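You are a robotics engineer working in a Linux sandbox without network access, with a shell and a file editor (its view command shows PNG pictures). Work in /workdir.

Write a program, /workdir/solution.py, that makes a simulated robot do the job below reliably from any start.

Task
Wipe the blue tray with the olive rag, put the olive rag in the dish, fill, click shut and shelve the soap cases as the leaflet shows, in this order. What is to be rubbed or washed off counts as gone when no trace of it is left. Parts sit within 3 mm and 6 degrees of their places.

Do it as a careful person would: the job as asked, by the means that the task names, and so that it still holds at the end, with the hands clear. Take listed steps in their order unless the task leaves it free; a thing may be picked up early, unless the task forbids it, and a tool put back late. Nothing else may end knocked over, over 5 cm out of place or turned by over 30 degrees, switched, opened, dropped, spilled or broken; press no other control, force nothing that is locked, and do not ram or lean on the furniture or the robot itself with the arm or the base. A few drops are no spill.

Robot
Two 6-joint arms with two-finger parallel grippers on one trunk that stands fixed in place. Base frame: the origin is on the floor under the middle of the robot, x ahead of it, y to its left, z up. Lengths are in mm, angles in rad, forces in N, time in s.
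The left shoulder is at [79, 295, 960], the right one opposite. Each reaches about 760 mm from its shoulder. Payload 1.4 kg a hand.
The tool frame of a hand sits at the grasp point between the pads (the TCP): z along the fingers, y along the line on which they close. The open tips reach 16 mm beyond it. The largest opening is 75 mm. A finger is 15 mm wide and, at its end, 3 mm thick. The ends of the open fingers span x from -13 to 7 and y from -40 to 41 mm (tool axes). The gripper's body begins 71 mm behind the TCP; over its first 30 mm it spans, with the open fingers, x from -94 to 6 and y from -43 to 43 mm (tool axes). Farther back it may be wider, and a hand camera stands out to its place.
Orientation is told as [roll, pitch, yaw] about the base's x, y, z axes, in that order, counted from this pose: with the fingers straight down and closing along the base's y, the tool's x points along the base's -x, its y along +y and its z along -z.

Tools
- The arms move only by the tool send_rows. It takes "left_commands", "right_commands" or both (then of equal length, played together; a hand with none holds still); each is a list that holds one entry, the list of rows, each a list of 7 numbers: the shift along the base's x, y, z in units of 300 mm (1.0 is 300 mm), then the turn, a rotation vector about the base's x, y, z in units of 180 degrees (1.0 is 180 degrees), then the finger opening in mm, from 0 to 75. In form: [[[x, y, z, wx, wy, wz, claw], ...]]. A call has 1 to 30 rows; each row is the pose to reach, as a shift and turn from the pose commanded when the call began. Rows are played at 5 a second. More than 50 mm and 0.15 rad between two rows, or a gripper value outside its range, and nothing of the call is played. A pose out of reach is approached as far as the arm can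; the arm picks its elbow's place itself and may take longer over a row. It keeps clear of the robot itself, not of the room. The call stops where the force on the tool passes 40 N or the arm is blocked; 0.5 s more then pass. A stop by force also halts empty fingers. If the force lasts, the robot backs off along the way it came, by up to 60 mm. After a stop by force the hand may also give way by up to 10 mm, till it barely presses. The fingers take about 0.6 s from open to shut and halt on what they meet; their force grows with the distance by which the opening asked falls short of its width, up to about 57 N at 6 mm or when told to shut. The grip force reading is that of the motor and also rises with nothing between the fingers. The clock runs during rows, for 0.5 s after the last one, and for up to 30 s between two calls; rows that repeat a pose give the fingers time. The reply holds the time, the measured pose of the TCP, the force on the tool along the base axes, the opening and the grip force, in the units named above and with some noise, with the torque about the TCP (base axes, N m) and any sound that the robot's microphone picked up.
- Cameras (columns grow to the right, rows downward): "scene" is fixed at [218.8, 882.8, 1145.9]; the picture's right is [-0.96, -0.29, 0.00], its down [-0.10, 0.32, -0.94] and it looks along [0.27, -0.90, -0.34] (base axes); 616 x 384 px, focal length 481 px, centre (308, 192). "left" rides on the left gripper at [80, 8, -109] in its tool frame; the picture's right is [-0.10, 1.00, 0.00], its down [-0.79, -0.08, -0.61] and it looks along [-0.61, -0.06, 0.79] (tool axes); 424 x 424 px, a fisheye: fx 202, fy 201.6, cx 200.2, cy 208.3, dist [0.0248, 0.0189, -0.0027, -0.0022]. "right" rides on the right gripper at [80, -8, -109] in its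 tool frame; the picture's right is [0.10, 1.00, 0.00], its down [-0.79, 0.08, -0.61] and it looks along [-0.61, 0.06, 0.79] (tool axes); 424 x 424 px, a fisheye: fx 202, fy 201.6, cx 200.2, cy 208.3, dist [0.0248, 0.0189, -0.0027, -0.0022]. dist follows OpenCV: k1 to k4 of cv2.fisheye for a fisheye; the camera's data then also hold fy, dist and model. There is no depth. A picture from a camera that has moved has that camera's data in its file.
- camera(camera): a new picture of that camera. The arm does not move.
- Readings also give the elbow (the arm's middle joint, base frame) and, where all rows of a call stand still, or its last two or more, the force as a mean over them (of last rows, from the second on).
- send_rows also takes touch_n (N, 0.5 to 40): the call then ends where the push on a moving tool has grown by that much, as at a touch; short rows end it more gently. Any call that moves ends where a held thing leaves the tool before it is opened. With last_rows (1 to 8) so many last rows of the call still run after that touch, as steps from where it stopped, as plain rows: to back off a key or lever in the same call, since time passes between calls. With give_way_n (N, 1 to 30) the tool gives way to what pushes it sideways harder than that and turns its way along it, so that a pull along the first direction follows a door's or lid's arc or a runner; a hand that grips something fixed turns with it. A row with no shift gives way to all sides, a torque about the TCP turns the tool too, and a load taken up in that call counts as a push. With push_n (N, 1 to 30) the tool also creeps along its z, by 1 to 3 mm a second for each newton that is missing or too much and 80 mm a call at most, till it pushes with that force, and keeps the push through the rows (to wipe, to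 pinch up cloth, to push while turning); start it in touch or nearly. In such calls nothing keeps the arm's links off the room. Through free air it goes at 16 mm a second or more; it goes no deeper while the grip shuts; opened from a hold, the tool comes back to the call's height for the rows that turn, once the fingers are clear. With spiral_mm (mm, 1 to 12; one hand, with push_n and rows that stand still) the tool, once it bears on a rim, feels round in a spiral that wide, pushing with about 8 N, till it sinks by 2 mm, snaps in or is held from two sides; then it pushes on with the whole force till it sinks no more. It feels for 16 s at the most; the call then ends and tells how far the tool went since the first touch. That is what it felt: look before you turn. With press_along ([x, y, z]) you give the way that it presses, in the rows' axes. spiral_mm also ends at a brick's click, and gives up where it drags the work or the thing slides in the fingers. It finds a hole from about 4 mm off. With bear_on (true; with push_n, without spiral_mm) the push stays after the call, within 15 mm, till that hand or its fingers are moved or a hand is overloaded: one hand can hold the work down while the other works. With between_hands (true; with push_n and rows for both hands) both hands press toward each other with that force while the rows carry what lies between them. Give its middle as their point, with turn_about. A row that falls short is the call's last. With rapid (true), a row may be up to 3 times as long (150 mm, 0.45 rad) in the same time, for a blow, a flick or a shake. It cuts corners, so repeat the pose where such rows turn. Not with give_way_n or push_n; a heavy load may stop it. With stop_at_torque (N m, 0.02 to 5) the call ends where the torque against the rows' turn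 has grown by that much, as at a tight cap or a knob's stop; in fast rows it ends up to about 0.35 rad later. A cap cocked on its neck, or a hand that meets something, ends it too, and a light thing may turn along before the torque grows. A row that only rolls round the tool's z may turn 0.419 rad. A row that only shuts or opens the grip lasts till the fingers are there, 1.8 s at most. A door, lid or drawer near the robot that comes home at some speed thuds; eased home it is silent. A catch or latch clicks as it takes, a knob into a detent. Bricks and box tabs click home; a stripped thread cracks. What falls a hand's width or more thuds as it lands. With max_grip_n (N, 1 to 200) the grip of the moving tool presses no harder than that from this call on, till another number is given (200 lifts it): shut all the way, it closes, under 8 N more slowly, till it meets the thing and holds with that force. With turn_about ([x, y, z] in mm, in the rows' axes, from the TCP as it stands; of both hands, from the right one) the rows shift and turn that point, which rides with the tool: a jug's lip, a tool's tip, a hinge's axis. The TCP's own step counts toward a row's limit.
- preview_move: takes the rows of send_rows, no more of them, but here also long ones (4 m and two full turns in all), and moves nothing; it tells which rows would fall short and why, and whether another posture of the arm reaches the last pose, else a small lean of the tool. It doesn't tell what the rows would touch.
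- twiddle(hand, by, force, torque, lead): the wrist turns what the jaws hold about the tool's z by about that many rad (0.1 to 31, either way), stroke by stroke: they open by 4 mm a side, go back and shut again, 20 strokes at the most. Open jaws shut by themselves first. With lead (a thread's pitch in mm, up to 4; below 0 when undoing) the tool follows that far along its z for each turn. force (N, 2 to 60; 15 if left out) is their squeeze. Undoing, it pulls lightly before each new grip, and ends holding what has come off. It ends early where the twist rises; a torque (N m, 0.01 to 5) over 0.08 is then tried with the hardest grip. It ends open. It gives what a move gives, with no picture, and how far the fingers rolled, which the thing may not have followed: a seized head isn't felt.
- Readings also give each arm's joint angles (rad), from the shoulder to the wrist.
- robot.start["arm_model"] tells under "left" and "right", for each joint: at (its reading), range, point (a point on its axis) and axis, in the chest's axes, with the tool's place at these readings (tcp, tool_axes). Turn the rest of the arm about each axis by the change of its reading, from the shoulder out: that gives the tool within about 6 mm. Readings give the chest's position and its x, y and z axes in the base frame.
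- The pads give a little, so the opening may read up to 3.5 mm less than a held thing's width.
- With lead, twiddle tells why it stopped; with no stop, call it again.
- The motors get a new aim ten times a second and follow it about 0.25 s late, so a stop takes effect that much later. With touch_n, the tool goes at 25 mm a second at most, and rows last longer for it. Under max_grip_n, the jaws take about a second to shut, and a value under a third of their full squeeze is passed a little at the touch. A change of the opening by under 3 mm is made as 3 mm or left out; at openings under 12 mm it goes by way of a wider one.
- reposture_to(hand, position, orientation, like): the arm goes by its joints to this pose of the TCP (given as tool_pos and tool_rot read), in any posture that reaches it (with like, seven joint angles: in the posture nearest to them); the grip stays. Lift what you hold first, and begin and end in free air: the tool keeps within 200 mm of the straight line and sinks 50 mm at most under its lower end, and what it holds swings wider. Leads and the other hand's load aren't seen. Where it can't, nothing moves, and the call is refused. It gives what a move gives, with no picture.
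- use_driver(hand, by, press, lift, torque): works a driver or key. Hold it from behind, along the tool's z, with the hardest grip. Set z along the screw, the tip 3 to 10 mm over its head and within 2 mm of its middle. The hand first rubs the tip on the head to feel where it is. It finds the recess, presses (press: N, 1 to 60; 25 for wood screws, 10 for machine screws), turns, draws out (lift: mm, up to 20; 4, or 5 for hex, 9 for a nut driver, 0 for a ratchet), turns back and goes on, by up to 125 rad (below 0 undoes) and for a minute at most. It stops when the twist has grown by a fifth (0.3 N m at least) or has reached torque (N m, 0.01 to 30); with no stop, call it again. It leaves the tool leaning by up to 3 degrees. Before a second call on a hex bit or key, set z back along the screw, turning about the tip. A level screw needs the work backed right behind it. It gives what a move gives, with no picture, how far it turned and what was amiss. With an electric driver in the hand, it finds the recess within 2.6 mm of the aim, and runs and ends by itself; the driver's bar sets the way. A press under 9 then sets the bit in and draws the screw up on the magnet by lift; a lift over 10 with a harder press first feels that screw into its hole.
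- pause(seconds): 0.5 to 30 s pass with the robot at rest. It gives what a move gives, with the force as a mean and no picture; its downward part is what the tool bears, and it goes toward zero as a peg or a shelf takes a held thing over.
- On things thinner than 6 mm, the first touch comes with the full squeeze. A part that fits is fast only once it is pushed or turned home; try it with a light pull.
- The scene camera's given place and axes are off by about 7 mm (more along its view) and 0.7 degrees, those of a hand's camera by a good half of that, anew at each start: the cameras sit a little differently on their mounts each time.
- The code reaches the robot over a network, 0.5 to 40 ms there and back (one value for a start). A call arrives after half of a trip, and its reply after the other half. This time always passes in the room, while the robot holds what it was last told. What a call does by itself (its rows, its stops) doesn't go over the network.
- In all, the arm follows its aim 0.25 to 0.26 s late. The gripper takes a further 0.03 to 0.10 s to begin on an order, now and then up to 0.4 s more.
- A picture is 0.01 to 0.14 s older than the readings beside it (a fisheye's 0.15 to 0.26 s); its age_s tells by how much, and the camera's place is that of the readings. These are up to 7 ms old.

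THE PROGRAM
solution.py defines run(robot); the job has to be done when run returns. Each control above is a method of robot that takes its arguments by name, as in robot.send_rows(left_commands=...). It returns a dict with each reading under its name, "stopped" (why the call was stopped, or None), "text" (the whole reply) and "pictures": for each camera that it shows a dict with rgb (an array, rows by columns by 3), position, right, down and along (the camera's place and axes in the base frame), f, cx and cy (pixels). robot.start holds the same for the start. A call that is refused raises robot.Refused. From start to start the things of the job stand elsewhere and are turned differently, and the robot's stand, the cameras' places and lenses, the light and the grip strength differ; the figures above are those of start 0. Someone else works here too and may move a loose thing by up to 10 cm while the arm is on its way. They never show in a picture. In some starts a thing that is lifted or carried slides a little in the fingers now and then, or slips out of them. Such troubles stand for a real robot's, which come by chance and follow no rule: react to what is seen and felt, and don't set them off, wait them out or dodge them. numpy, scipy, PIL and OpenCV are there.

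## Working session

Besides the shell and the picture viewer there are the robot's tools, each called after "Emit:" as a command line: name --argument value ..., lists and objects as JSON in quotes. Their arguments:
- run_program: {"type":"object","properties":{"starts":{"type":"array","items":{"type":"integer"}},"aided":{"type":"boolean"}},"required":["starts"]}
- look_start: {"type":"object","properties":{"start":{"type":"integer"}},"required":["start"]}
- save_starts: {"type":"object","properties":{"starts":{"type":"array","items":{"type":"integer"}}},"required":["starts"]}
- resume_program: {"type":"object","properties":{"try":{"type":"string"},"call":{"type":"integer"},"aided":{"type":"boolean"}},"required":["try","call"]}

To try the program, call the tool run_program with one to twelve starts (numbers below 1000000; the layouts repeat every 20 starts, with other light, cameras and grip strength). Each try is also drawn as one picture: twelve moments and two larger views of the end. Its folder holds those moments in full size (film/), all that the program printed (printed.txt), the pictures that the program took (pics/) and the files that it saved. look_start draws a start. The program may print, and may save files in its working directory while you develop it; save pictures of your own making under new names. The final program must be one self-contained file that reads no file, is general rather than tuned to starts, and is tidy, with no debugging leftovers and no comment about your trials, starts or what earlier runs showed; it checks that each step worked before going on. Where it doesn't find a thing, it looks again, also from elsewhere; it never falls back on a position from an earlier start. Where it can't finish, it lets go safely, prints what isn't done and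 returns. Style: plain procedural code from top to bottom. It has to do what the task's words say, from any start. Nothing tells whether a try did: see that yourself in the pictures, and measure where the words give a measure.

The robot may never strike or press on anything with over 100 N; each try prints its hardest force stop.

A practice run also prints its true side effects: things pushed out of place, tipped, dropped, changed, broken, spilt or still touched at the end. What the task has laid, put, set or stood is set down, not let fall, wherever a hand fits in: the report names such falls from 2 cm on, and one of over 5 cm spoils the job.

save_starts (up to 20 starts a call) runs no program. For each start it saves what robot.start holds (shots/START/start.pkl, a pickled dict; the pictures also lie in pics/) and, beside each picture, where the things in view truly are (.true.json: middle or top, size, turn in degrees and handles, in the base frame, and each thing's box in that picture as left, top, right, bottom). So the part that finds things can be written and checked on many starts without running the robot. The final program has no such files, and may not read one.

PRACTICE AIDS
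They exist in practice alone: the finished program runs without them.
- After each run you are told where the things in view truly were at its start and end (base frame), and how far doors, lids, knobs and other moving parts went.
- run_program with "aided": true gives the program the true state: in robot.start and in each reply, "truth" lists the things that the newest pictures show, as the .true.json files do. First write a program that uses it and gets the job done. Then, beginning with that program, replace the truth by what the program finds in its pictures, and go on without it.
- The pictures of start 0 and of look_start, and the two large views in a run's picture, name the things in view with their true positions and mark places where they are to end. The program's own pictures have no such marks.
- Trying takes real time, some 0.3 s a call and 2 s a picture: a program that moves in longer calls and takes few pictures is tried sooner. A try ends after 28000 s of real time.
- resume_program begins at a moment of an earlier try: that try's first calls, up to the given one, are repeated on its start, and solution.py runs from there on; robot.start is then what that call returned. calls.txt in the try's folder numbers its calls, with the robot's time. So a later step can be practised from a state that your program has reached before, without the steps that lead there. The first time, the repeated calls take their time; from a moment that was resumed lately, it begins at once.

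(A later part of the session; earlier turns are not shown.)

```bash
    raise Trouble(f"the {thing.name} can't be found")


EOF
cat > src/e_handle.py <<'EOF'
# ---------------------------------------------------------------- picking and placing

def grip_tool(thing, plan):
    return turned_toward(level(thing), plan.start) @ plan.grip


def pick(thing, plan):
    """Close in on a thing by sight, grip it and lift it; tells whether it is then in the hand."""
    hand, planned, width = plan.hand, grip_tool(thing, plan), WIDTH[thing.kind]
    ignored, force = contents_and_base(thing), GRIPS[grip_of(thing)][1]
    opening = min(width + 10 + 2 * np.clip(clearance(hand, planned, width + 10, ignored) - 4, 0, 5), 75)
    travel(hand, raised(planned, 55), opening)
    for height in (24, 0, None):
        view, tool = look(hand), grip_tool(thing, plan)
        if (not sees(view, thing) or np.linalg.norm(difference(tool, planned) * TURN_ARM) > 25
                or clearance(hand, tool, opening, ignored) < 0):
            thing.lost = not sees(view, thing)
            move(hand, raised(tool_now(hand), 30))
            return False
        if height is not None:
            move(hand, raised(tool, height), step=12)
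    settle(hand, tool, 1.2)
    set_fingers(hand, 0, max_grip_n=force)
    held = inverse(tool_now(hand)) @ turned_toward(thing.pose, plan.start)
    held = pose(held[:3, 3] * [1, 0, 1], (0, np.arctan2(held[0, 2], held[2, 2]), 0))
    assume(thing, held, [0.7, 0.5, 0.7, 0.015, 0.015, 0.015], hand)
    for other in ignored:
        if other is not thing and thing.kind == "tray":
            other.lost = True
    if in_fingers(thing):
        move(hand, raised(tool_now(hand), 24), step=12)
    return still_held(thing)


def in_fingers(thing):
    return -7 < job.arms[thing.hand].gap - WIDTH[thing.kind] < 3.5


def still_held(thing):
    """Check by feel and sight; a thing that is no longer held is to be sought below the hand."""
    hand = thing.hand
    if in_fingers(thing):
        look(hand)
        return True
    if job.arms[hand].gap > 10:
        move(hand, raised(tool_now(hand), TABLE + 3 - where(thing)[2, 3]), step=8)
    x, y = where(thing)[:2, 3]
    assume(thing, flat(x, y, yaw_of(where(thing)), resting_height(thing, x, y)), NUDGED)
    thing.lost = True
    set_fingers(hand, 75)
    move(hand, raised(tool_now(hand), 40))
    return False


def place_tool(thing, plan, goal):
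    """The tool pose that brings a held thing to a goal, level if the arm allows it."""
    goal = turned_toward(goal, plan.end)
    tool = goal @ inverse(thing.pose)
    if leeway(plan.hand, tool) < -0.07 or clearance(plan.hand, tool, 56, known_things()[1:]) < 0:
        tool = goal @ plan.grip
        tool[:3, 3] += goal[:3, 3] - (tool @ thing.pose)[:3, 3]
    return tool


def bring(thing, plan, goal, base, hover):
    """Carry a held thing till it hovers over its goal, lined up by sight; tells whether it does."""
    hand, planned = plan.hand, goal()
    travel(hand, raised(place_tool(thing, plan, planned), hover + 34))
    for height in (hover + 10, hover, None):
        if not still_held(thing):
            return False
        if base and base.lost or np.linalg.norm(goal()[:3, 3] - planned[:3, 3]) > 15:
            return follow(thing, plan, goal, base, hover)
        tool = place_tool(thing, plan, goal())
        if height is not None:
            move(hand, raised(tool, height), step=12)
    for _ in range(3 if base else 0):
        settle(hand, raised(place_tool(thing, plan, goal()), hover), 0.6)
        if not still_held(thing):
            return False
        if misplaced(where(thing), goal()) < 1:
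            break
    return True


def follow(thing, plan, goal, base, hover):
    """The goal has moved: go after it with the same grip if that reaches, else put the thing down."""
    if base.lost:
        move(plan.hand, raised(tool_now(plan.hand), 60))
        look(plan.hand)
    tools = goal() @ BOTH_WAYS @ plan.grip
    spare = leeway(plan.hand, tools)
    if not base.lost and spare.max() > 0:
        plan.end = heading_of(tools[np.argmax(spare)])
        return bring(thing, plan, goal, base, hover)
    if still_held(thing):
        put_aside(thing)
    return False


def put_aside(thing):
    """Set a held thing down on a free spot near the hand."""
    hand, grip = thing.hand, inverse(thing.pose)
    spots = np.array([flat(x, y, yaw_of(where(thing))) for x in range(385, 620, 16) for y in range(-450, 451, 15)])
    room = np.minimum(room_around(placed_points(spots, footprint(thing)), ()).min(axis=-1),
                      clearance(hand, spots @ grip, 66))
    costs = (np.linalg.norm(spots[:, :2, 3] - where(thing)[:2, 3], axis=1) + 30 * np.maximum(20 - room, 0)
             + 2000 * (leeway(hand, spots @ grip) < 0))
    spot = spots[np.argmin(costs)]
    travel(hand, raised(spot @ grip, 20))
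    if still_held(thing):
        move(hand, raised(spot @ inverse(thing.pose), -1), step=8)
        let_go(thing, spot)


def misplaced(place, goal):
    """How far off a goal a thing is, in mm; two degrees count as one mm."""
    return max(np.linalg.norm(place[:2, 3] - goal[:2, 3]), abs(half_turn(yaw_of(place) - yaw_of(goal))) / DEG / 2)


def let_go(thing, goal):
    """Open the fingers, a crack at first, and draw the hand back for a look at the thing."""
    hand, place = thing.hand, where(thing)
    set_fingers(hand, job.arms[hand].gap + 3.2)
    play(hand, [job.arms[hand].command] * 2, WIDTH[thing.kind] + 12)
    assume(thing, flat(*place[:2, 3], yaw_of(place), goal[2, 3]), NUDGED / 3)
    move(hand, raised(tool_now(hand), 50), step=12)
    look(hand)


def set_down(thing, plan, goal, base):
    """Stand a held thing at its goal. A soap is let go with the fingertips at its tray's rim."""
    hover = 5.0
    if base and base.kind == "tray":
        hover = max(TRAY_RIM + 1 - TRAY_FLOOR - carry(inverse(thing.pose), FINGERTIPS)[:, 2].min(), 1.5)
    if not bring(thing, plan, goal, base, hover):
        return
    if not (base and base.kind == "tray"):
        move(plan.hand, raised(place_tool(thing, plan, goal()), -1), step=4)
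    let_go(thing, goal())


def carry_to(thing, goal, base=None, put=set_down):
    """One try at taking a thing to a goal, or to a spot from which a single grip gets it there."""
    for each in (thing, base):
        if each and each.lost:
            locate(each)
    ignored = contents_and_base(base) if base and base.kind != "shelf" else []
    plan = plan_move(thing, goal(), ignored)
    if plan is None:
        spot, cost = best_spot(thing, lambda spots, obstacles: route_costs(
            thing.kind, spots, goal(), obstacles and obstacles + ignored))
        if not np.isfinite(cost):
            raise Trouble(f"no grip takes the {thing.name} to its place")
        plan, goal, base, put = plan_move(thing, spot, []), lambda: spot, None, set_down
    if pick(thing, plan):
        put(thing, plan, goal, base)


EOF
cat > src/f_job.py <<'EOF'
# ---------------------------------------------------------------- the rag

def rag_in(view):
    """The middle and the outline of the rag where it lies, or None."""
    found = blobs(view, "olive", "rag")
    if not found:
        return None
    outline = found[0][3]
    moments = cv2.moments(outline)
    return np.array([moments["m10"], moments["m01"]]) / moments["m00"], outline


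def locate_rag():
    last = np.array([440, 360, TABLE]) if job.rag is None else np.r_[job.rag, TABLE]
    for view in search_views(last):
        if rag_in(view):
            job.rag, outline = rag_in(view)
            return outline
    raise Trouble("the olive rag can't be found")


def take_rag():
    """Pinch the rag up by its middle with the left hand."""
    arm = job.arms["left"]
    for _ in range(6):
        locate_rag()
        tool = reaching("left", (*job.rag, TABLE))
        travel("left", raised(tool, 70), 45)
        for height in (30, None):
            found = rag_in(look("left"))
            if not found or np.linalg.norm(found[0] - job.rag) > 35:
                break
            if height:
                move("left", raised(tool, height))
        else:
            move("left", raised(tool, 6), step=12)
            play("left", [raised(arm.command, -depth) for depth in (8, 16, 21, 21)])
            play("left", [arm.command] * 3, 0, max_grip_n=40)
            move("left", raised(tool, 110), step=25)
            if holds_rag():
                return
        move("left", raised(tool, 110), 75)
    raise Trouble("the olive rag can't be picked up")


def holds_rag():
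    """Whether cloth is between the left fingers; if not, they are opened."""
    if job.arms["left"].gap > 1.5:
        job.rag = None
        return True
    job.rag = tool_now("left")[:2, 3]
    set_fingers("left", 75)
    return False


def residue(tray):
    """The area (mm2) of the tray's floor that the right camera, from above, sees whiter than its blue."""
    if tray.lost:
        locate(tray)
    for _ in range(3):
        travel("right", view_from_above("right", tray.pose[:3, 3]), 75)
        view = look("right")
        if sees(view, tray):
            break
        locate(tray)
    x, y = np.mgrid[-36:36.1, -20:20.1]
    floor, valid = laid_on(view, carry(tray.pose, np.stack([x, y, np.full(x.shape, TRAY_FLOOR)], axis=-1)))
    floor = cv2.GaussianBlur(floor, (0, 0), 1.0)
    paleness = floor[..., 0] / floor[..., 2]
    job.floor = floor
    return np.sum(valid & (paleness > np.percentile(paleness, 25) + 0.12))


def rub(tray):
    """Press the rag into the tray and run it round the floor, lane by lane."""
    arm = job.arms["left"]
    travel("left", raised(reaching("left", tray.pose[:3, 3]), 100), lowest=125)
    if not holds_rag() or not sees(look("left"), tray):
        return
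    middle = tray.pose[:3, 3] + [0, 0, TRAY_FLOOR]
    outward = middle - job.arms["left"].shoulder[:3, 3]
    tool = reaching("left", middle + 25 * outward / np.linalg.norm(outward) * [1, 1, 0])
    tool[:3, 3] += middle - carry(tool, (0, 0, 16))
    move("left", raised(tool, 22), step=15)
    centre, wanted = raised(as_read(arm, tool), -22), as_read(arm, tool)
    play("left", [between(arm.command, centre, share) for share in (0.25, 0.5, 0.75, 1, 1)])
    for lane in (0, 10, -10, 12, -12, 0):
        drift = np.zeros(3)
        for way in (-1, 1):
            stroke = [tray.pose[:3, :3] @ (way * along, lane * 1.3, 0) for along in (-16, 0, 16, 30, 30)]
            if not play("left", [pose(shift) @ centre for shift in stroke]):
                break
            drift += (arm.read[:3, 3] - wanted[:3, 3] - tray.pose[:3, :3] @ (0, lane, 0)) / 2
        centre = pose(-0.7 * drift * [1, 1, 0]) @ centre
    play("left", [centre, centre])
    play("left", [between(arm.command, raised(arm.read, 25), share) for share in np.linspace(0.2, 1, 5)])
    move("left", raised(tool, 110), step=15)
    loosen(tray, NUDGED)


def wipe_tray():
    tray = job.things["blue tray"]
    locate_rag()
    for _ in range(6):
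        if job.arms["left"].opening > 0:
            stage(tray)
            take_rag()
        rub(tray)
        holds_rag()
        if residue(tray) < 3:
            job.wiped = True
            return
    raise Trouble("traces are left in the blue tray")


def put_rag_in_dish():
    dish = job.things["dish"]
    for _ in range(6):
        if job.arms["left"].opening > 0:
            take_rag()
        if dish.lost:
            locate(dish)
        aim = dish.pose[:3, 3].copy()
        tool = reaching("left", aim + [0, 0, 14], 55)
        tool = raised(tool, max(6 - clearance("left", tool, 45, [dish]), 0))
        travel("left", raised(tool, 90), lowest=125)
        if not holds_rag() or not sees(look("left"), dish) or np.linalg.norm(dish.pose[:3, 3] - aim) > 10:
            continue
        move("left", tool, step=12)
        if not holds_rag():
            continue
        set_fingers("left", 50)
        move("left", raised(tool, 80), step=15)
        job.rag = aim[:2]
        outline = np.c_[locate_rag(), np.full(len(locate_rag()), TABLE)]
        if np.mean(np.all(np.abs(carry(inverse(dish.pose), outline)[:, :2]) < DISH.max(axis=0)[:2], axis=1)) > 0.95:
            job.rag = None
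            return
    raise Trouble("the olive rag doesn't lie in the dish")


# ---------------------------------------------------------------- the soap cases

def shelf_place(colour):
    return job.things["shelf"].pose @ pose((0, SHELF_PLACE[colour], SHELF_TOP))


def soap_for(tray):
    return job.things[SOAP_FOR[tray.colour] + " soap"]


def loose_lids():
    return [thing for thing in job.things.values() if thing.kind == "lid"]


def cost_of_work(tray, places, obstacles):
    """How awkward it is to do the rest of a tray's job at each of these places."""
    soap, lids = soap_for(tray), loose_lids()
    lid = min(lids, key=lambda each: np.linalg.norm(each.pose[:2, 3] - (400, -200)))
    obstacles = obstacles and obstacles + [soap, lid]
    cost = 1.5 * route_costs("lid", level(lid), raised(places, LID_SEAT), obstacles)
    cost += np.minimum(route_costs("case", places, shelf_place(tray.colour), obstacles and obstacles + lids), 90)
    if not is_laid(soap):
        cost += 0.5 * np.minimum(route_costs("soap", level(soap), raised(places, 8), obstacles), 110)
    if tray.colour == "blue" and not job.wiped:
        distance = np.linalg.norm(places[..., :2, 3] - job.arms["left"].shoulder[:2, 3], axis=-1)
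        cost += np.maximum(distance - 520, 0)
    return cost


def stage(tray):
    """Move a tray to a spot where the hands can do its job, unless it stands well enough."""
    for _ in range(5):
        for thing in (tray, soap_for(tray), *loose_lids()):
            if thing.lost:
                locate(thing)
        here = cost_of_work(tray, tray.pose, contents_and_base(tray))[0]
        if here < 80:
            return
        spot, cost = best_spot(tray, lambda spots, obstacles: cost_of_work(tray, spots, obstacles))
        if cost + 15 >= here:
            return
        carry_to(tray, lambda: spot)


def soap_offset(tray):
    """How far off the tray's middle its soap lies, by a near look at both."""
    soap = soap_for(tray)
    if soap.lost:
        locate(soap)
    if not is_laid(soap):
        return np.inf
    view = locate(tray)
    return misplaced(soap.pose, tray.pose) if sees(view, soap) else np.inf


def fill(colour):
    tray = job.things[colour + " tray"]
    for attempt in range(8):
        if not is_laid(soap_for(tray)):
            stage(tray)
        carry_to(soap_for(tray), lambda: raised(tray.pose, TRAY_FLOOR), tray)
        if soap_offset(tray) < 1.5 + 0.2 * attempt:
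            return
    raise Trouble(f"the soap doesn't lie in the middle of the {colour} tray")


def press_home(lid, plan, goal, tray):
    """Lower a held lid onto its tray and press till it snaps; the two are a case from then on."""
    hand, arm = plan.hand, job.arms[plan.hand]
    if not bring(lid, plan, goal, tray, 9.5):
        return
    move(hand, place_tool(lid, plan, goal()), step=3)
    heard, start = arm.heard, arm.command
    for depth in range(8, 100, 8):
        if "snap" in heard or np.linalg.norm(arm.force) > 33:
            break
        if not play(hand, [raised(start, 4 - depth)] + [raised(start, -depth)] * 2, max_grip_n=20):
            break
        heard += arm.heard
    play(hand, [between(arm.command, arm.read, share) for share in (0.25, 0.5, 0.75, 1)])
    if "snap" not in heard:
        move(hand, raised(tool_now(hand), 30), step=10)
        loosen(tray, NUDGED)
        if still_held(lid):
            put_aside(lid)
        return
    del job.things[lid.name], job.things[soap_for(tray).name]
    up = [0, 0, LID_SEAT]
    tray.kind, tray.hull = "case", np.vstack([TRAY, LID + up])
    tray.parts = [part(EMBLEM + up, "yellow", noise=0.5), part(LID + up, "white"), *tray.parts]
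    assume(tray, lid.pose @ pose((0, 0, -LID_SEAT)), NUDGED, hand)
    let_go(tray, flat(0, 0, 0))


def click_shut(colour):
    tray = job.things[colour + " tray"]
    for _ in range(8):
        lid = min(loose_lids(), key=lambda each: route_costs("lid", level(each), goal_of(tray), [each, *contents_and_base(tray)])[0]
                  + 0.02 * np.linalg.norm(each.pose[:2, 3] - tray.pose[:2, 3]))
        carry_to(lid, lambda: goal_of(tray), tray, press_home)
        if tray.kind == "case":
            return
    raise Trouble(f"the {colour} case doesn't click shut")


def goal_of(tray):
    return raised(tray.pose, LID_SEAT)


def shelf_offset(case):
    if case.lost or case.pose[2, 3] > TABLE + 20:
        locate(case)
    return misplaced(case.pose, shelf_place(case.colour))


def shelve(colour):
    case = job.things[colour + " tray"]
    for attempt in range(8):
        carry_to(case, lambda: shelf_place(colour), job.things["shelf"])
        if shelf_offset(case) < 1.3 + 0.2 * attempt:
            return
    raise Trouble(f"the {colour} case isn't in its place on the shelf")


def clear_hands():
    """Set down whatever is still held, and take both hands out of the way."""
    for hand in SIDE:
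        if held_by(hand):
            put_aside(held_by(hand))
    for hand in SIDE:
        go_over(hand, tool_pose((300, 400 * SIDE[hand], 950), 0), None, 130)


def run(robot):
    job.robot = robot
    set_up_things()
    set_up_arms(robot.start)
    steps = [("look the table over", survey, ()), ("wipe the blue tray", wipe_tray, ()),
             ("put the olive rag in the dish", put_rag_in_dish, ())]
    for text, step in (("fill the {} case", fill), ("click the {} case shut", click_shut),
                       ("shelve the {} case", shelve)):
        steps += [(text.format(colour), step, (colour,)) for colour in SOAP_FOR]
    try:
        while steps:
            steps[0][1](*steps[0][2])
            steps.pop(0)
        print("The job is done.")
    except (Trouble, robot.Refused) as trouble:
        print(f"Stopped: {trouble}. Not done: " + "; ".join(step[0] for step in steps) + ".")
    clear_hands()
EOF
sed -i 's/wiped=False)/wiped=False, rag=None)/' src/a_base.py
rm src/d_start.py
cat > dev/hook.py <<'EOF'


# ================================================================ dev hook
import pickle as _pk, time as _tm, traceback as _tb
np.set_printoptions(precision=1, suppress=True, linewidth=170)
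_LOG = []
_F = []
_DEPTH = [0]
def say(*a):
    if not _F: _F.append(open("trace.txt", "w"))
    print(f"{len(_LOG) - 1:4d}", " " * _DEPTH[0], *a, file=_F[0], flush=True)
_TRUTH = {}
def _note_truth(r):
    if r.get("truth"): _TRUTH["now"] = r["truth"]
class _Rob:
    def __init__(s, r): s.r = r; s.start = r.start; s.Refused = r.Refused; _LOG.append(("start", None, r.start)); _note_truth(r.start)
    def __getattr__(s, n):
        def f(**k):
            try: r = getattr(s.r, n)(**k)
            except s.Refused as e: say("REFUSED", n, str(e)[:200]); raise
            _LOG.append((n, k, r)); _note_truth(r)
            if n != "camera":
                extra = [l[:170] for l in r["text"].split("\n") if not l.startswith(("time_s", "left_", "right_", "chest", "left joints", "right joints"))]
                if r.get("stopped") or extra: say("REPLY", n, r.get("stopped"), extra)
            return r
        return f
def truth_of(thing):
    n = {"soap": thing.name.replace(" soap", " guest soap"), "lid": "patterned lid", "dish": "enamel dish"}.get(thing.kind, thing.name)
    c = [t for t in _TRUTH.get("now", []) if t["name"] == n and "centre" in t]
    return min(c, key=lambda t: np.linalg.norm(where(thing)[:2, 3] - t["centre"][:2])) if c else None
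def show(T): return np.r_[T[:3, 3], np.degrees(Rotation.from_matrix(T[:3, :3]).as_euler("xyz"))]
def overlay(view, tag=""):
    s = 2; im = cv2.resize(view.lens["rgb"][..., ::-1], None, fx=s, fy=s, interpolation=cv2.INTER_CUBIC)
    ts = known_things(); pl = relative_motion(view, ts)
    for e in measure(view, ts, False):
        u = project(view, carry(pl[e.thing.name][0], e.own))
        for a, b, ok, nz in zip(u, e.targets, e.sharp, e.noise):
            cv2.circle(im, tuple(np.int32(np.round((a + .5) * s - .5))), 1, (0, 255, 255) if ok and np.linalg.norm(a - b) < 2.2 * nz else (0, 0, 255), -1)
    cv2.putText(im, tag, (5, 20), 0, .6, (0, 255, 255), 1, cv2.LINE_AA)
    return im
_STATES = []
_update = update
def update(view, anyhow=False):
    import copy
    before = {t.name: (t.pose, t.hand) for t in known_things()}
    pre = _pk.dumps(({h: vars(a) for h, a in job.arms.items()}, {n: {k: v for k, v in vars(t).items() if k not in ("hull", "parts")} for n, t in job.things.items()}, np.float32(job.cov), job.wiped))
    _update(view, anyhow)
    _STATES.append((len(_LOG) - 1, view.hand, camera_now(view), tool_now(view.hand), {t.name: (where(t), t.hand, t.kind) for t in known_things()}, dict(view.shares), pre))
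    jumps = [f"{t.name}:{show(inverse(before[t.name][0]) @ t.pose)}" for t in known_things() if t.name in before and np.linalg.norm(difference(t.pose, before[t.name][0]) * [1, 1, 1, 40, 40, 40]) > (1.8 if t.hand else 6)]
    say("look", view.hand[0], " ".join(f"{n.replace(' ', '')[:5]}:{s:.2f}" for n, s in view.shares.items() if s < 0.8 or job.things[n].hand), "LOST " * any(t.lost for t in known_things()) + ",".join(t.name for t in known_things() if t.lost), "JUMP " * bool(jumps) + " ".join(jumps))
    cv2.imwrite(f"ov{len(_LOG) - 1:04d}.jpg", overlay(view, f"{len(_LOG) - 1} {view.hand}"))
    return view
def report():
    for t in known_things():
        q = truth_of(t); T = where(t)
        say("   ", t.name, show(T), t.hand or "", ("err", T[:2, 3] - q["centre"][:2], round(float(np.degrees(half_turn(yaw_of(T) - np.radians(q["yaw"] + 90)))), 1)) if q else "")
def _brief(v):
    if isinstance(v, SimpleNamespace):
        if hasattr(v, "name"): return v.name
        if hasattr(v, "grip"): return f"[{v.hand} tilt {np.degrees(np.pi - tilt_of(v.grip)):.0f} x {v.grip[0, 3]:.0f} cost {v.cost:.0f} head {np.degrees(v.start):.0f}>{np.degrees(v.end):.0f}]"
        return "view"
    if isinstance(v, np.ndarray): return str(show(v)) if v.shape == (4, 4) else f"array{v.shape}"
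    if isinstance(v, tuple): return " ".join(map(_brief, v))
    if isinstance(v, (float, np.floating)): return f"{v:.2f}"
    return "" if callable(v) or v is None else str(v)
def _traced(name, after=None):
    f = globals().get(name)
    if not f: return
    def g(*a, **k):
        say(">", name, *map(_brief, a)); _DEPTH[0] += 1
        try: r = f(*a, **k)
        finally: _DEPTH[0] -= 1
        if r is not None: say("<", name, _brief(r))
        if after: after(*a)
        return r
    globals()[name] = g
for _n in "wipe_tray put_rag_in_dish fill click_shut shelve stage locate locate_rag take_rag rub pick follow put_aside best_spot soap_offset shelf_offset press_home clear_hands drag".split(): _traced(_n)
_traced("survey", report)
_traced("residue", lambda t: np.save(f"floor{len(_LOG) - 1:04d}.npy", getattr(job, "floor", 0)))
_traced("bring", lambda t, p, g, b, h: t.hand and say("vs goal", show(inverse(turned_toward(g(), p.end)) @ where(t)), "hover", round(h, 1), "gap", job.arms[t.hand].gap))
_traced("let_go", lambda t, g: say("lies at", show(t.pose), "vs goal", show(inverse(turned_toward(g, yaw_of(t.pose))) @ t.pose)[[0, 1, 5]]))
_run = run
def run(robot):
    t0 = _tm.process_time()
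    try: _run(_Rob(robot))
    except Exception: say(_tb.format_exc()); print(_tb.format_exc()[-400:])
    finally:
        say("cpu", _tm.process_time() - t0)
        try: report()
        except Exception: pass
        _pk.dump(_LOG, open("log.pkl", "wb")); _pk.dump(_STATES, open("states.pkl", "wb"))
EOF
cat > dev/mk.sh <<'EOF'
#!/bin/bash
cd /workdir/src; cat a_base.py b_arm.py c_see.py d_plan.py e_handle.py f_job.py "$@" ../dev/hook.py > ../solution.py; python3 -m py_compile ../solution.py
EOF
dev/mk.sh; python3 -m pyflakes solution.py 2>&1 | head; wc -l solution.py
```

```text
python3.13: No module named pyflakes
1579 solution.py
```

```bash
cd /workdir && ls && wc -l src/*.py dev/hook.py && cat src/a_base.py src/b_arm.py
```

```text
__pycache__
dev
pics
runs
shots
solution.py
src
start0
view
  105 src/a_base.py
  220 src/b_arm.py
  489 src/c_see.py
  224 src/d_plan.py
  159 src/e_handle.py
  291 src/f_job.py
   91 dev/hook.py
 1579 total
"""Wipe the blue tray, put the rag in the dish, then fill, click shut and shelve the soap cases.

Poses are 4 x 4 matrices (mm, base frame). A thing's frame lies in the middle of its
underside, with x along its length. One Kalman filter, fed with the outlines that the hand
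cameras see, keeps the poses of all things and the errors of both arms' readings.
"""
from types import SimpleNamespace

import cv2
import numpy as np
from scipy.spatial.transform import Rotation

TABLE = 740.0
SIDE = {"left": 1, "right": -1}
DEG = np.pi / 180

job = SimpleNamespace(robot=None, arms={}, things={}, cov=None, wiped=False, rag=None)


class Trouble(Exception):
    """A step that could not be done."""


# ---------------------------------------------------------------- geometry

def pose(shift=(0, 0, 0), turn=(0, 0, 0)):
    matrix = np.eye(4)
    matrix[:3, :3] = cv2.Rodrigues(np.array(turn, float))[0]
    matrix[:3, 3] = shift
    return matrix


def from_twist(twist):
    return pose(twist[:3], twist[3:])


def inverse(matrix):
    return np.linalg.inv(matrix)


def difference(goal, start):
    """Shift and turn from start to goal, along the base axes."""
    turn = Rotation.from_matrix(goal[:3, :3] @ start[:3, :3].T).as_rotvec()
    return np.r_[goal[:3, 3] - start[:3, 3], turn]


def displaced(start, change):
    """The pose that differs from start by this shift and turn along the base axes."""
    result = pose(turn=change[3:]) @ start
    result[:3, 3] = start[:3, 3] + change[:3]
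    return result


def adjoint(matrix):
    result = np.kron(np.eye(2), matrix[:3, :3])
    result[:3, 3:] = np.cross(matrix[:3, 3], matrix[:3, :3], axis=0)
    return result


def carry(matrix, points):
    return np.asarray(points, float) @ matrix[:3, :3].T + matrix[:3, 3]


def raised(matrix, height):
    return pose((0, 0, height)) @ matrix


def flat(x, y, yaw, z=TABLE):
    return pose((x, y, z), (0, 0, yaw))


def yaw_of(matrix):
    return np.arctan2(matrix[1, 0], matrix[0, 0])


def tilt_of(matrix):
    return np.arccos(np.clip(matrix[2, 2], -1, 1))


def half_turn(angle):
    """The angle, modulo half a turn, that is nearest to zero."""
    return (angle + np.pi / 2) % np.pi - np.pi / 2


def turned_toward(place, yaw):
    """Of the two ways round in which a thing fills a place, the one nearer to this heading."""
    return place if np.cos(yaw_of(place) - yaw) > 0 else place @ pose(turn=(0, 0, np.pi))


def heading_of(tool):
    return np.arctan2(-tool[0, 1], tool[1, 1])


def between(start, goal, share):
    """A tool pose on the way from start to goal; the hand never turns round by its back."""
    swing = np.r_[0, 0, 0, 0, 0, heading_of(goal) - heading_of(start)]
    rest = difference(displaced(goal, -swing), start)
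    return displaced(displaced(start, share * rest), share * swing)


def tool_pose(position, heading, tilt=0.0):
    """Fingers down, then tilted so that they point forward along the heading."""
    return pose(position, (0, 0, heading)) @ pose(turn=(0, np.pi - tilt, 0))


# ---------------------------------------------------------------- arms

JOINTS = [0, 1, 3, 4, 5, 6]
MID_ANGLES = np.array([0.3, 0.8, 1.2, 0.8, 1.57, 0.0])
# Errors of an arm's readings: joint zeros, joint scales, its seat, and a local remainder.
LOCAL_SPREAD = np.array([1.0, 1.0, 1.0, 0.004, 0.004, 0.004])
ARM_SPREAD = np.r_[np.array([0.9, 1.5, 1.8, 2.5, 1.3, 1.9]) * DEG, [0.015] * 6,
                   [3.0] * 3, [0.012] * 3, LOCAL_SPREAD]
JOINT_DRAG = np.array([0.0035, 0.010, 0.008, 0.006, 0.0065, 0.005])
# The wrist's place in the tool frame, and the links in the arm's plane as up + forward * 1j.
WRIST = np.array([-44.0, 0, -166.3, 1])
SHOULDER_LINK, UPPER_ARM, FOREARM, WRIST_LINK = 40.9 + 20j, 264.0, 245.0 - 60j, 74.0
TURN_ARM = np.array([1, 1, 1, 200, 200, 200])


def chain(arm, angles):
    """Tool pose at these joint angles, and each joint's twist about the base origin."""
    link, twists = arm.chest, []
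    for point, axis, angle in zip(arm.points, arm.axes, angles - arm.rest):
        direction = link[:3, :3] @ axis
        twists.append(np.r_[np.cross(carry(link, point), direction), direction])
        step = pose(turn=axis * angle)
        step[:3, 3] = point - step[:3, :3] @ point
        link = link @ step
    return link @ arm.tool, np.array(twists).T


def jacobian(arm, angles):
    tool, twists = chain(arm, angles)
    return tool, adjoint(pose(-tool[:3, 3])) @ twists


def solve_angles(arm, goals):
    """Joint angles for a tool pose, or for a stack of them; too far a pose stretches the elbow."""
    goals = inverse(arm.shoulder) @ goals
    wrist = goals[..., :3, :] @ WRIST
    heading = np.arctan2(wrist[..., 1], wrist[..., 0])
    level = (goals[..., 0, :3] + 1j * goals[..., 1, :3]) * np.exp(-1j * heading[..., None])
    pitch = np.arctan2(level[..., 2].real, goals[..., 2, 2]) % (2 * np.pi)
    sway = -np.arcsin(np.clip(level[..., 2].imag, -1, 1))
    roll = np.arctan2(level[..., 0].imag, level[..., 1].imag)
    link = (wrist[..., 2] + 1j * np.hypot(wrist[..., 0], wrist[..., 1])
            - SHOULDER_LINK - WRIST_LINK * np.exp(1j * pitch))
    bend = np.arccos(np.clip((abs(link) ** 2 - UPPER_ARM ** 2 - abs(FOREARM) ** 2)
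                             / (2 * UPPER_ARM * abs(FOREARM)), -1, 1))
    lift = np.angle(link / (UPPER_ARM + abs(FOREARM) * np.exp(1j * bend)))
    elbow = bend - np.angle(FOREARM)
    return np.stack([-arm.side * heading, lift, elbow, pitch - lift - elbow,
                     np.pi / 2 - arm.side * sway, -arm.side * roll], axis=-1)


def leeway(hand, goals):
    """How far (rad) the arm stays from being stretched out or at a joint's end at these poses."""
    arm = job.arms[hand]
    angles = solve_angles(arm, goals)
    ends = np.minimum(angles - arm.limits[0], arm.limits[1] - angles).min(axis=-1)
    return np.minimum(ends - 0.1, (angles[..., 2] - 0.55) / 2)


def correction(arm, angles):
    """What takes a read tool pose to the true one, and the twists that its errors cause."""
    error, offset = arm.error, angles - MID_ANGLES
    bent, twists = chain(arm, angles + error[:6] + error[6:12] * offset)
    seat = arm.shoulder @ from_twist(error[12:18]) @ inverse(arm.shoulder)
    fix = seat @ bent @ from_twist(error[18:]) @ inverse(chain(arm, angles)[0])
    return fix, np.hstack([twists, twists * offset, adjoint(arm.shoulder), adjoint(bent)])


def tool_now(hand):
    arm = job.arms[hand]
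    return correction(arm, arm.angles)[0] @ arm.read


def as_read(arm, goal):
    """The reading at which the tool truly is at the goal."""
    read = goal
    for _ in range(3):
        read = inverse(correction(arm, solve_angles(arm, read))[0]) @ goal
    return read


def take_readings(reply):
    for hand, arm in job.arms.items():
        read = pose(reply[hand + "_tool_pos"]) @ pose(turn=(0, np.pi, 0))
        read[:3, :3] = Rotation.from_euler("xyz", reply[hand + "_tool_rot"]).as_matrix() @ read[:3, :3]
        if arm.read is not None:
            fade_local_error(arm, np.linalg.norm(difference(read, arm.read) * TURN_ARM))
        arm.read = read
        arm.angles = np.array(reply[hand + "_joint angles"])[JOINTS]
        arm.gap = reply[hand + "_finger_gap"]
        arm.force = np.array(reply[hand + "_contact_force"])
    return reply


def fade_local_error(arm, travel):
    """The local remainder of an arm's error is forgotten as the arm moves on."""
    keep, rows = np.exp(-travel / 300), arm.rows[18:]
    arm.error[18:] *= keep
    job.cov[rows] *= keep
    job.cov[:, rows] *= keep
    job.cov[rows, rows] += (1 - keep ** 2) * LOCAL_SPREAD ** 2


def set_up_arms(start):
    chest = pose(start["chest position"])
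    chest[:3, :3] = np.array(start["chest axes"]).T
    for number, hand in enumerate(SIDE):
        model = start["arm_model"][hand]
        tool = pose(model["tcp"])
        tool[:3, :3] = Rotation.from_matrix(np.array(model["tool_axes"]).T).as_matrix()
        axes, points = np.array(model["axis"])[JOINTS], np.array(model["point"])[JOINTS]
        job.arms[hand] = SimpleNamespace(
            chest=chest, tool=tool, points=points, axes=axes / np.linalg.norm(axes, axis=1)[:, None],
            rest=np.array(model["at"])[JOINTS], limits=np.array(model["range"])[JOINTS].T,
            shoulder=chest @ pose(points[0]), side=SIDE[hand], error=np.zeros(24), rows=24 * number + np.arange(24),
            read=None, mount=np.eye(4), gain=None, heard="")
    take_readings(start)
    for arm in job.arms.values():
        arm.command, arm.opening = arm.read, min(arm.gap, 75.0)
        at_work = correction(arm, MID_ANGLES)[1]
        tip = (adjoint(pose(-chain(arm, MID_ANGLES)[0][:3, 3])) @ at_work)[:3]
        information = np.diag(ARM_SPREAD ** -2.0) + tip.T @ tip / 6 ** 2
        job.cov[np.ix_(arm.rows, arm.rows)] = np.linalg.inv(information)


def take_up_slack(hand):
    """Command the pose at which the arm is read, so that its command is known again."""
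    arm = job.arms[hand]
    turn = Rotation.from_matrix((arm.read @ pose(turn=(0, np.pi, 0)))[:3, :3]).as_euler("xyz")
    arm.command = arm.read
    try:
        take_readings(job.robot.reposture_to(hand=hand, position=arm.read[:3, 3].tolist(),
                                             orientation=turn.tolist(), like=np.insert(arm.angles, 2, 0).tolist()))
    except job.robot.Refused:
        pass


def play(hand, commands, opening=None, **options):
    """Send commanded poses as rows, in as many calls as it takes; tells whether all were played."""
    arm = job.arms[hand]
    if opening is not None:
        arm.opening = float(np.clip(opening, 0, 75))
    poses, last = [], arm.command
    for command in commands:
        change = difference(command, last)
        count = int(max(np.linalg.norm(change[:3]) / 48, np.linalg.norm(change[3:]) / 0.14)) + 1
        poses += [displaced(last, change * (step + 1) / count) for step in range(count)]
        last = command
    for first in range(0, len(poses), 20):
        batch = poses[first:first + 20]
        rows = [[*(difference(command, arm.command) / ([300] * 3 + [np.pi] * 3)).tolist(), arm.opening]
                for command in batch]
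        reply = take_readings(job.robot.send_rows(**{hand + "_commands": [rows]}, **options))
        arm.command = batch[-1]
        arm.heard = reply["text"].partition("heard:")[2].partition("\n")[0]
        if reply["stopped"] or "out of reach" in reply["text"]:
            take_up_slack(hand)
        if reply["stopped"]:
            return False
    return True


def move(hand, goal, opening=None, step=35.0):
    """Go straight to a true tool pose, leading each joint by the drag of its friction."""
    arm = job.arms[hand]
    goal = as_read(arm, goal)
    change = difference(goal, arm.read)
    count = int(max(np.linalg.norm(change[:3]), 300 * np.linalg.norm(change[3:])) / step) + 2
    commands, angles = [], solve_angles(arm, arm.read)
    for share in np.sin(np.linspace(0, np.pi / 2, count + 1)[1:]) ** 1.5:
        read = between(arm.read, goal, share)
        before, angles = angles, solve_angles(arm, read)
        lead = JOINT_DRAG * np.tanh((angles - before) * count / 0.006)
        commands.append(displaced(read, jacobian(arm, angles)[1] @ lead))
    return play(hand, commands + commands[-1:], opening)


def settle(hand, goal, tolerance=0.8, upright=1.5, tries=8):
    """Work the joints through their friction till the tool is at a true pose."""
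    arm = job.arms[hand]
    read = as_read(arm, goal)
    weights = np.array([1, 1, tolerance / upright, 45, 45, 45]) / tolerance
    boost = np.zeros(6)
    for _ in range(tries):
        miss = difference(read, arm.read) * weights
        if np.linalg.norm(miss) < 1.3:
            return True
        slopes = jacobian(arm, arm.angles)[1]
        wanted = fewest_joints(slopes * weights[:, None], miss)
        boost = np.where(boost * wanted > 0, boost, 0)
        before = arm.read
        command = displaced(before, slopes @ (wanted + JOINT_DRAG * np.sign(wanted) + boost))
        play(hand, [command] * 2)
        moved = np.linalg.lstsq(slopes * TURN_ARM[:, None], difference(arm.read, before) * TURN_ARM)[0]
        boost += np.sign(wanted) * 0.3 * JOINT_DRAG * (moved * np.sign(wanted) < 0.4 * np.abs(wanted))
    return np.linalg.norm(difference(read, arm.read) * weights) < 1.3


def fewest_joints(slopes, miss):
    """Joint steps that make up for a miss; joints whose slip would do more harm stay put."""
    slip = (np.linalg.norm(slopes, axis=0) * 0.2 * JOINT_DRAG) ** 2
    best = (np.inf, None)
    for pattern in range(1, 64):
        used = (pattern >> np.arange(6)) & 1 > 0
        steps = np.zeros(6)
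        steps[used] = np.linalg.lstsq(slopes[:, used], miss)[0]
        cost = np.sum((slopes @ steps - miss) ** 2) + slip[used].sum() + np.sum((steps / 0.04) ** 2)
        if cost < best[0]:
            best = (cost, steps)
    return best[1]


def set_fingers(hand, opening, **options):
    """Work the fingers with the arm slack, so that their jolt doesn't shift it."""
    arm = job.arms[hand]
    play(hand, [arm.read] * 2)
    play(hand, [arm.command] * 2, opening, **options)
    return arm.gap
```

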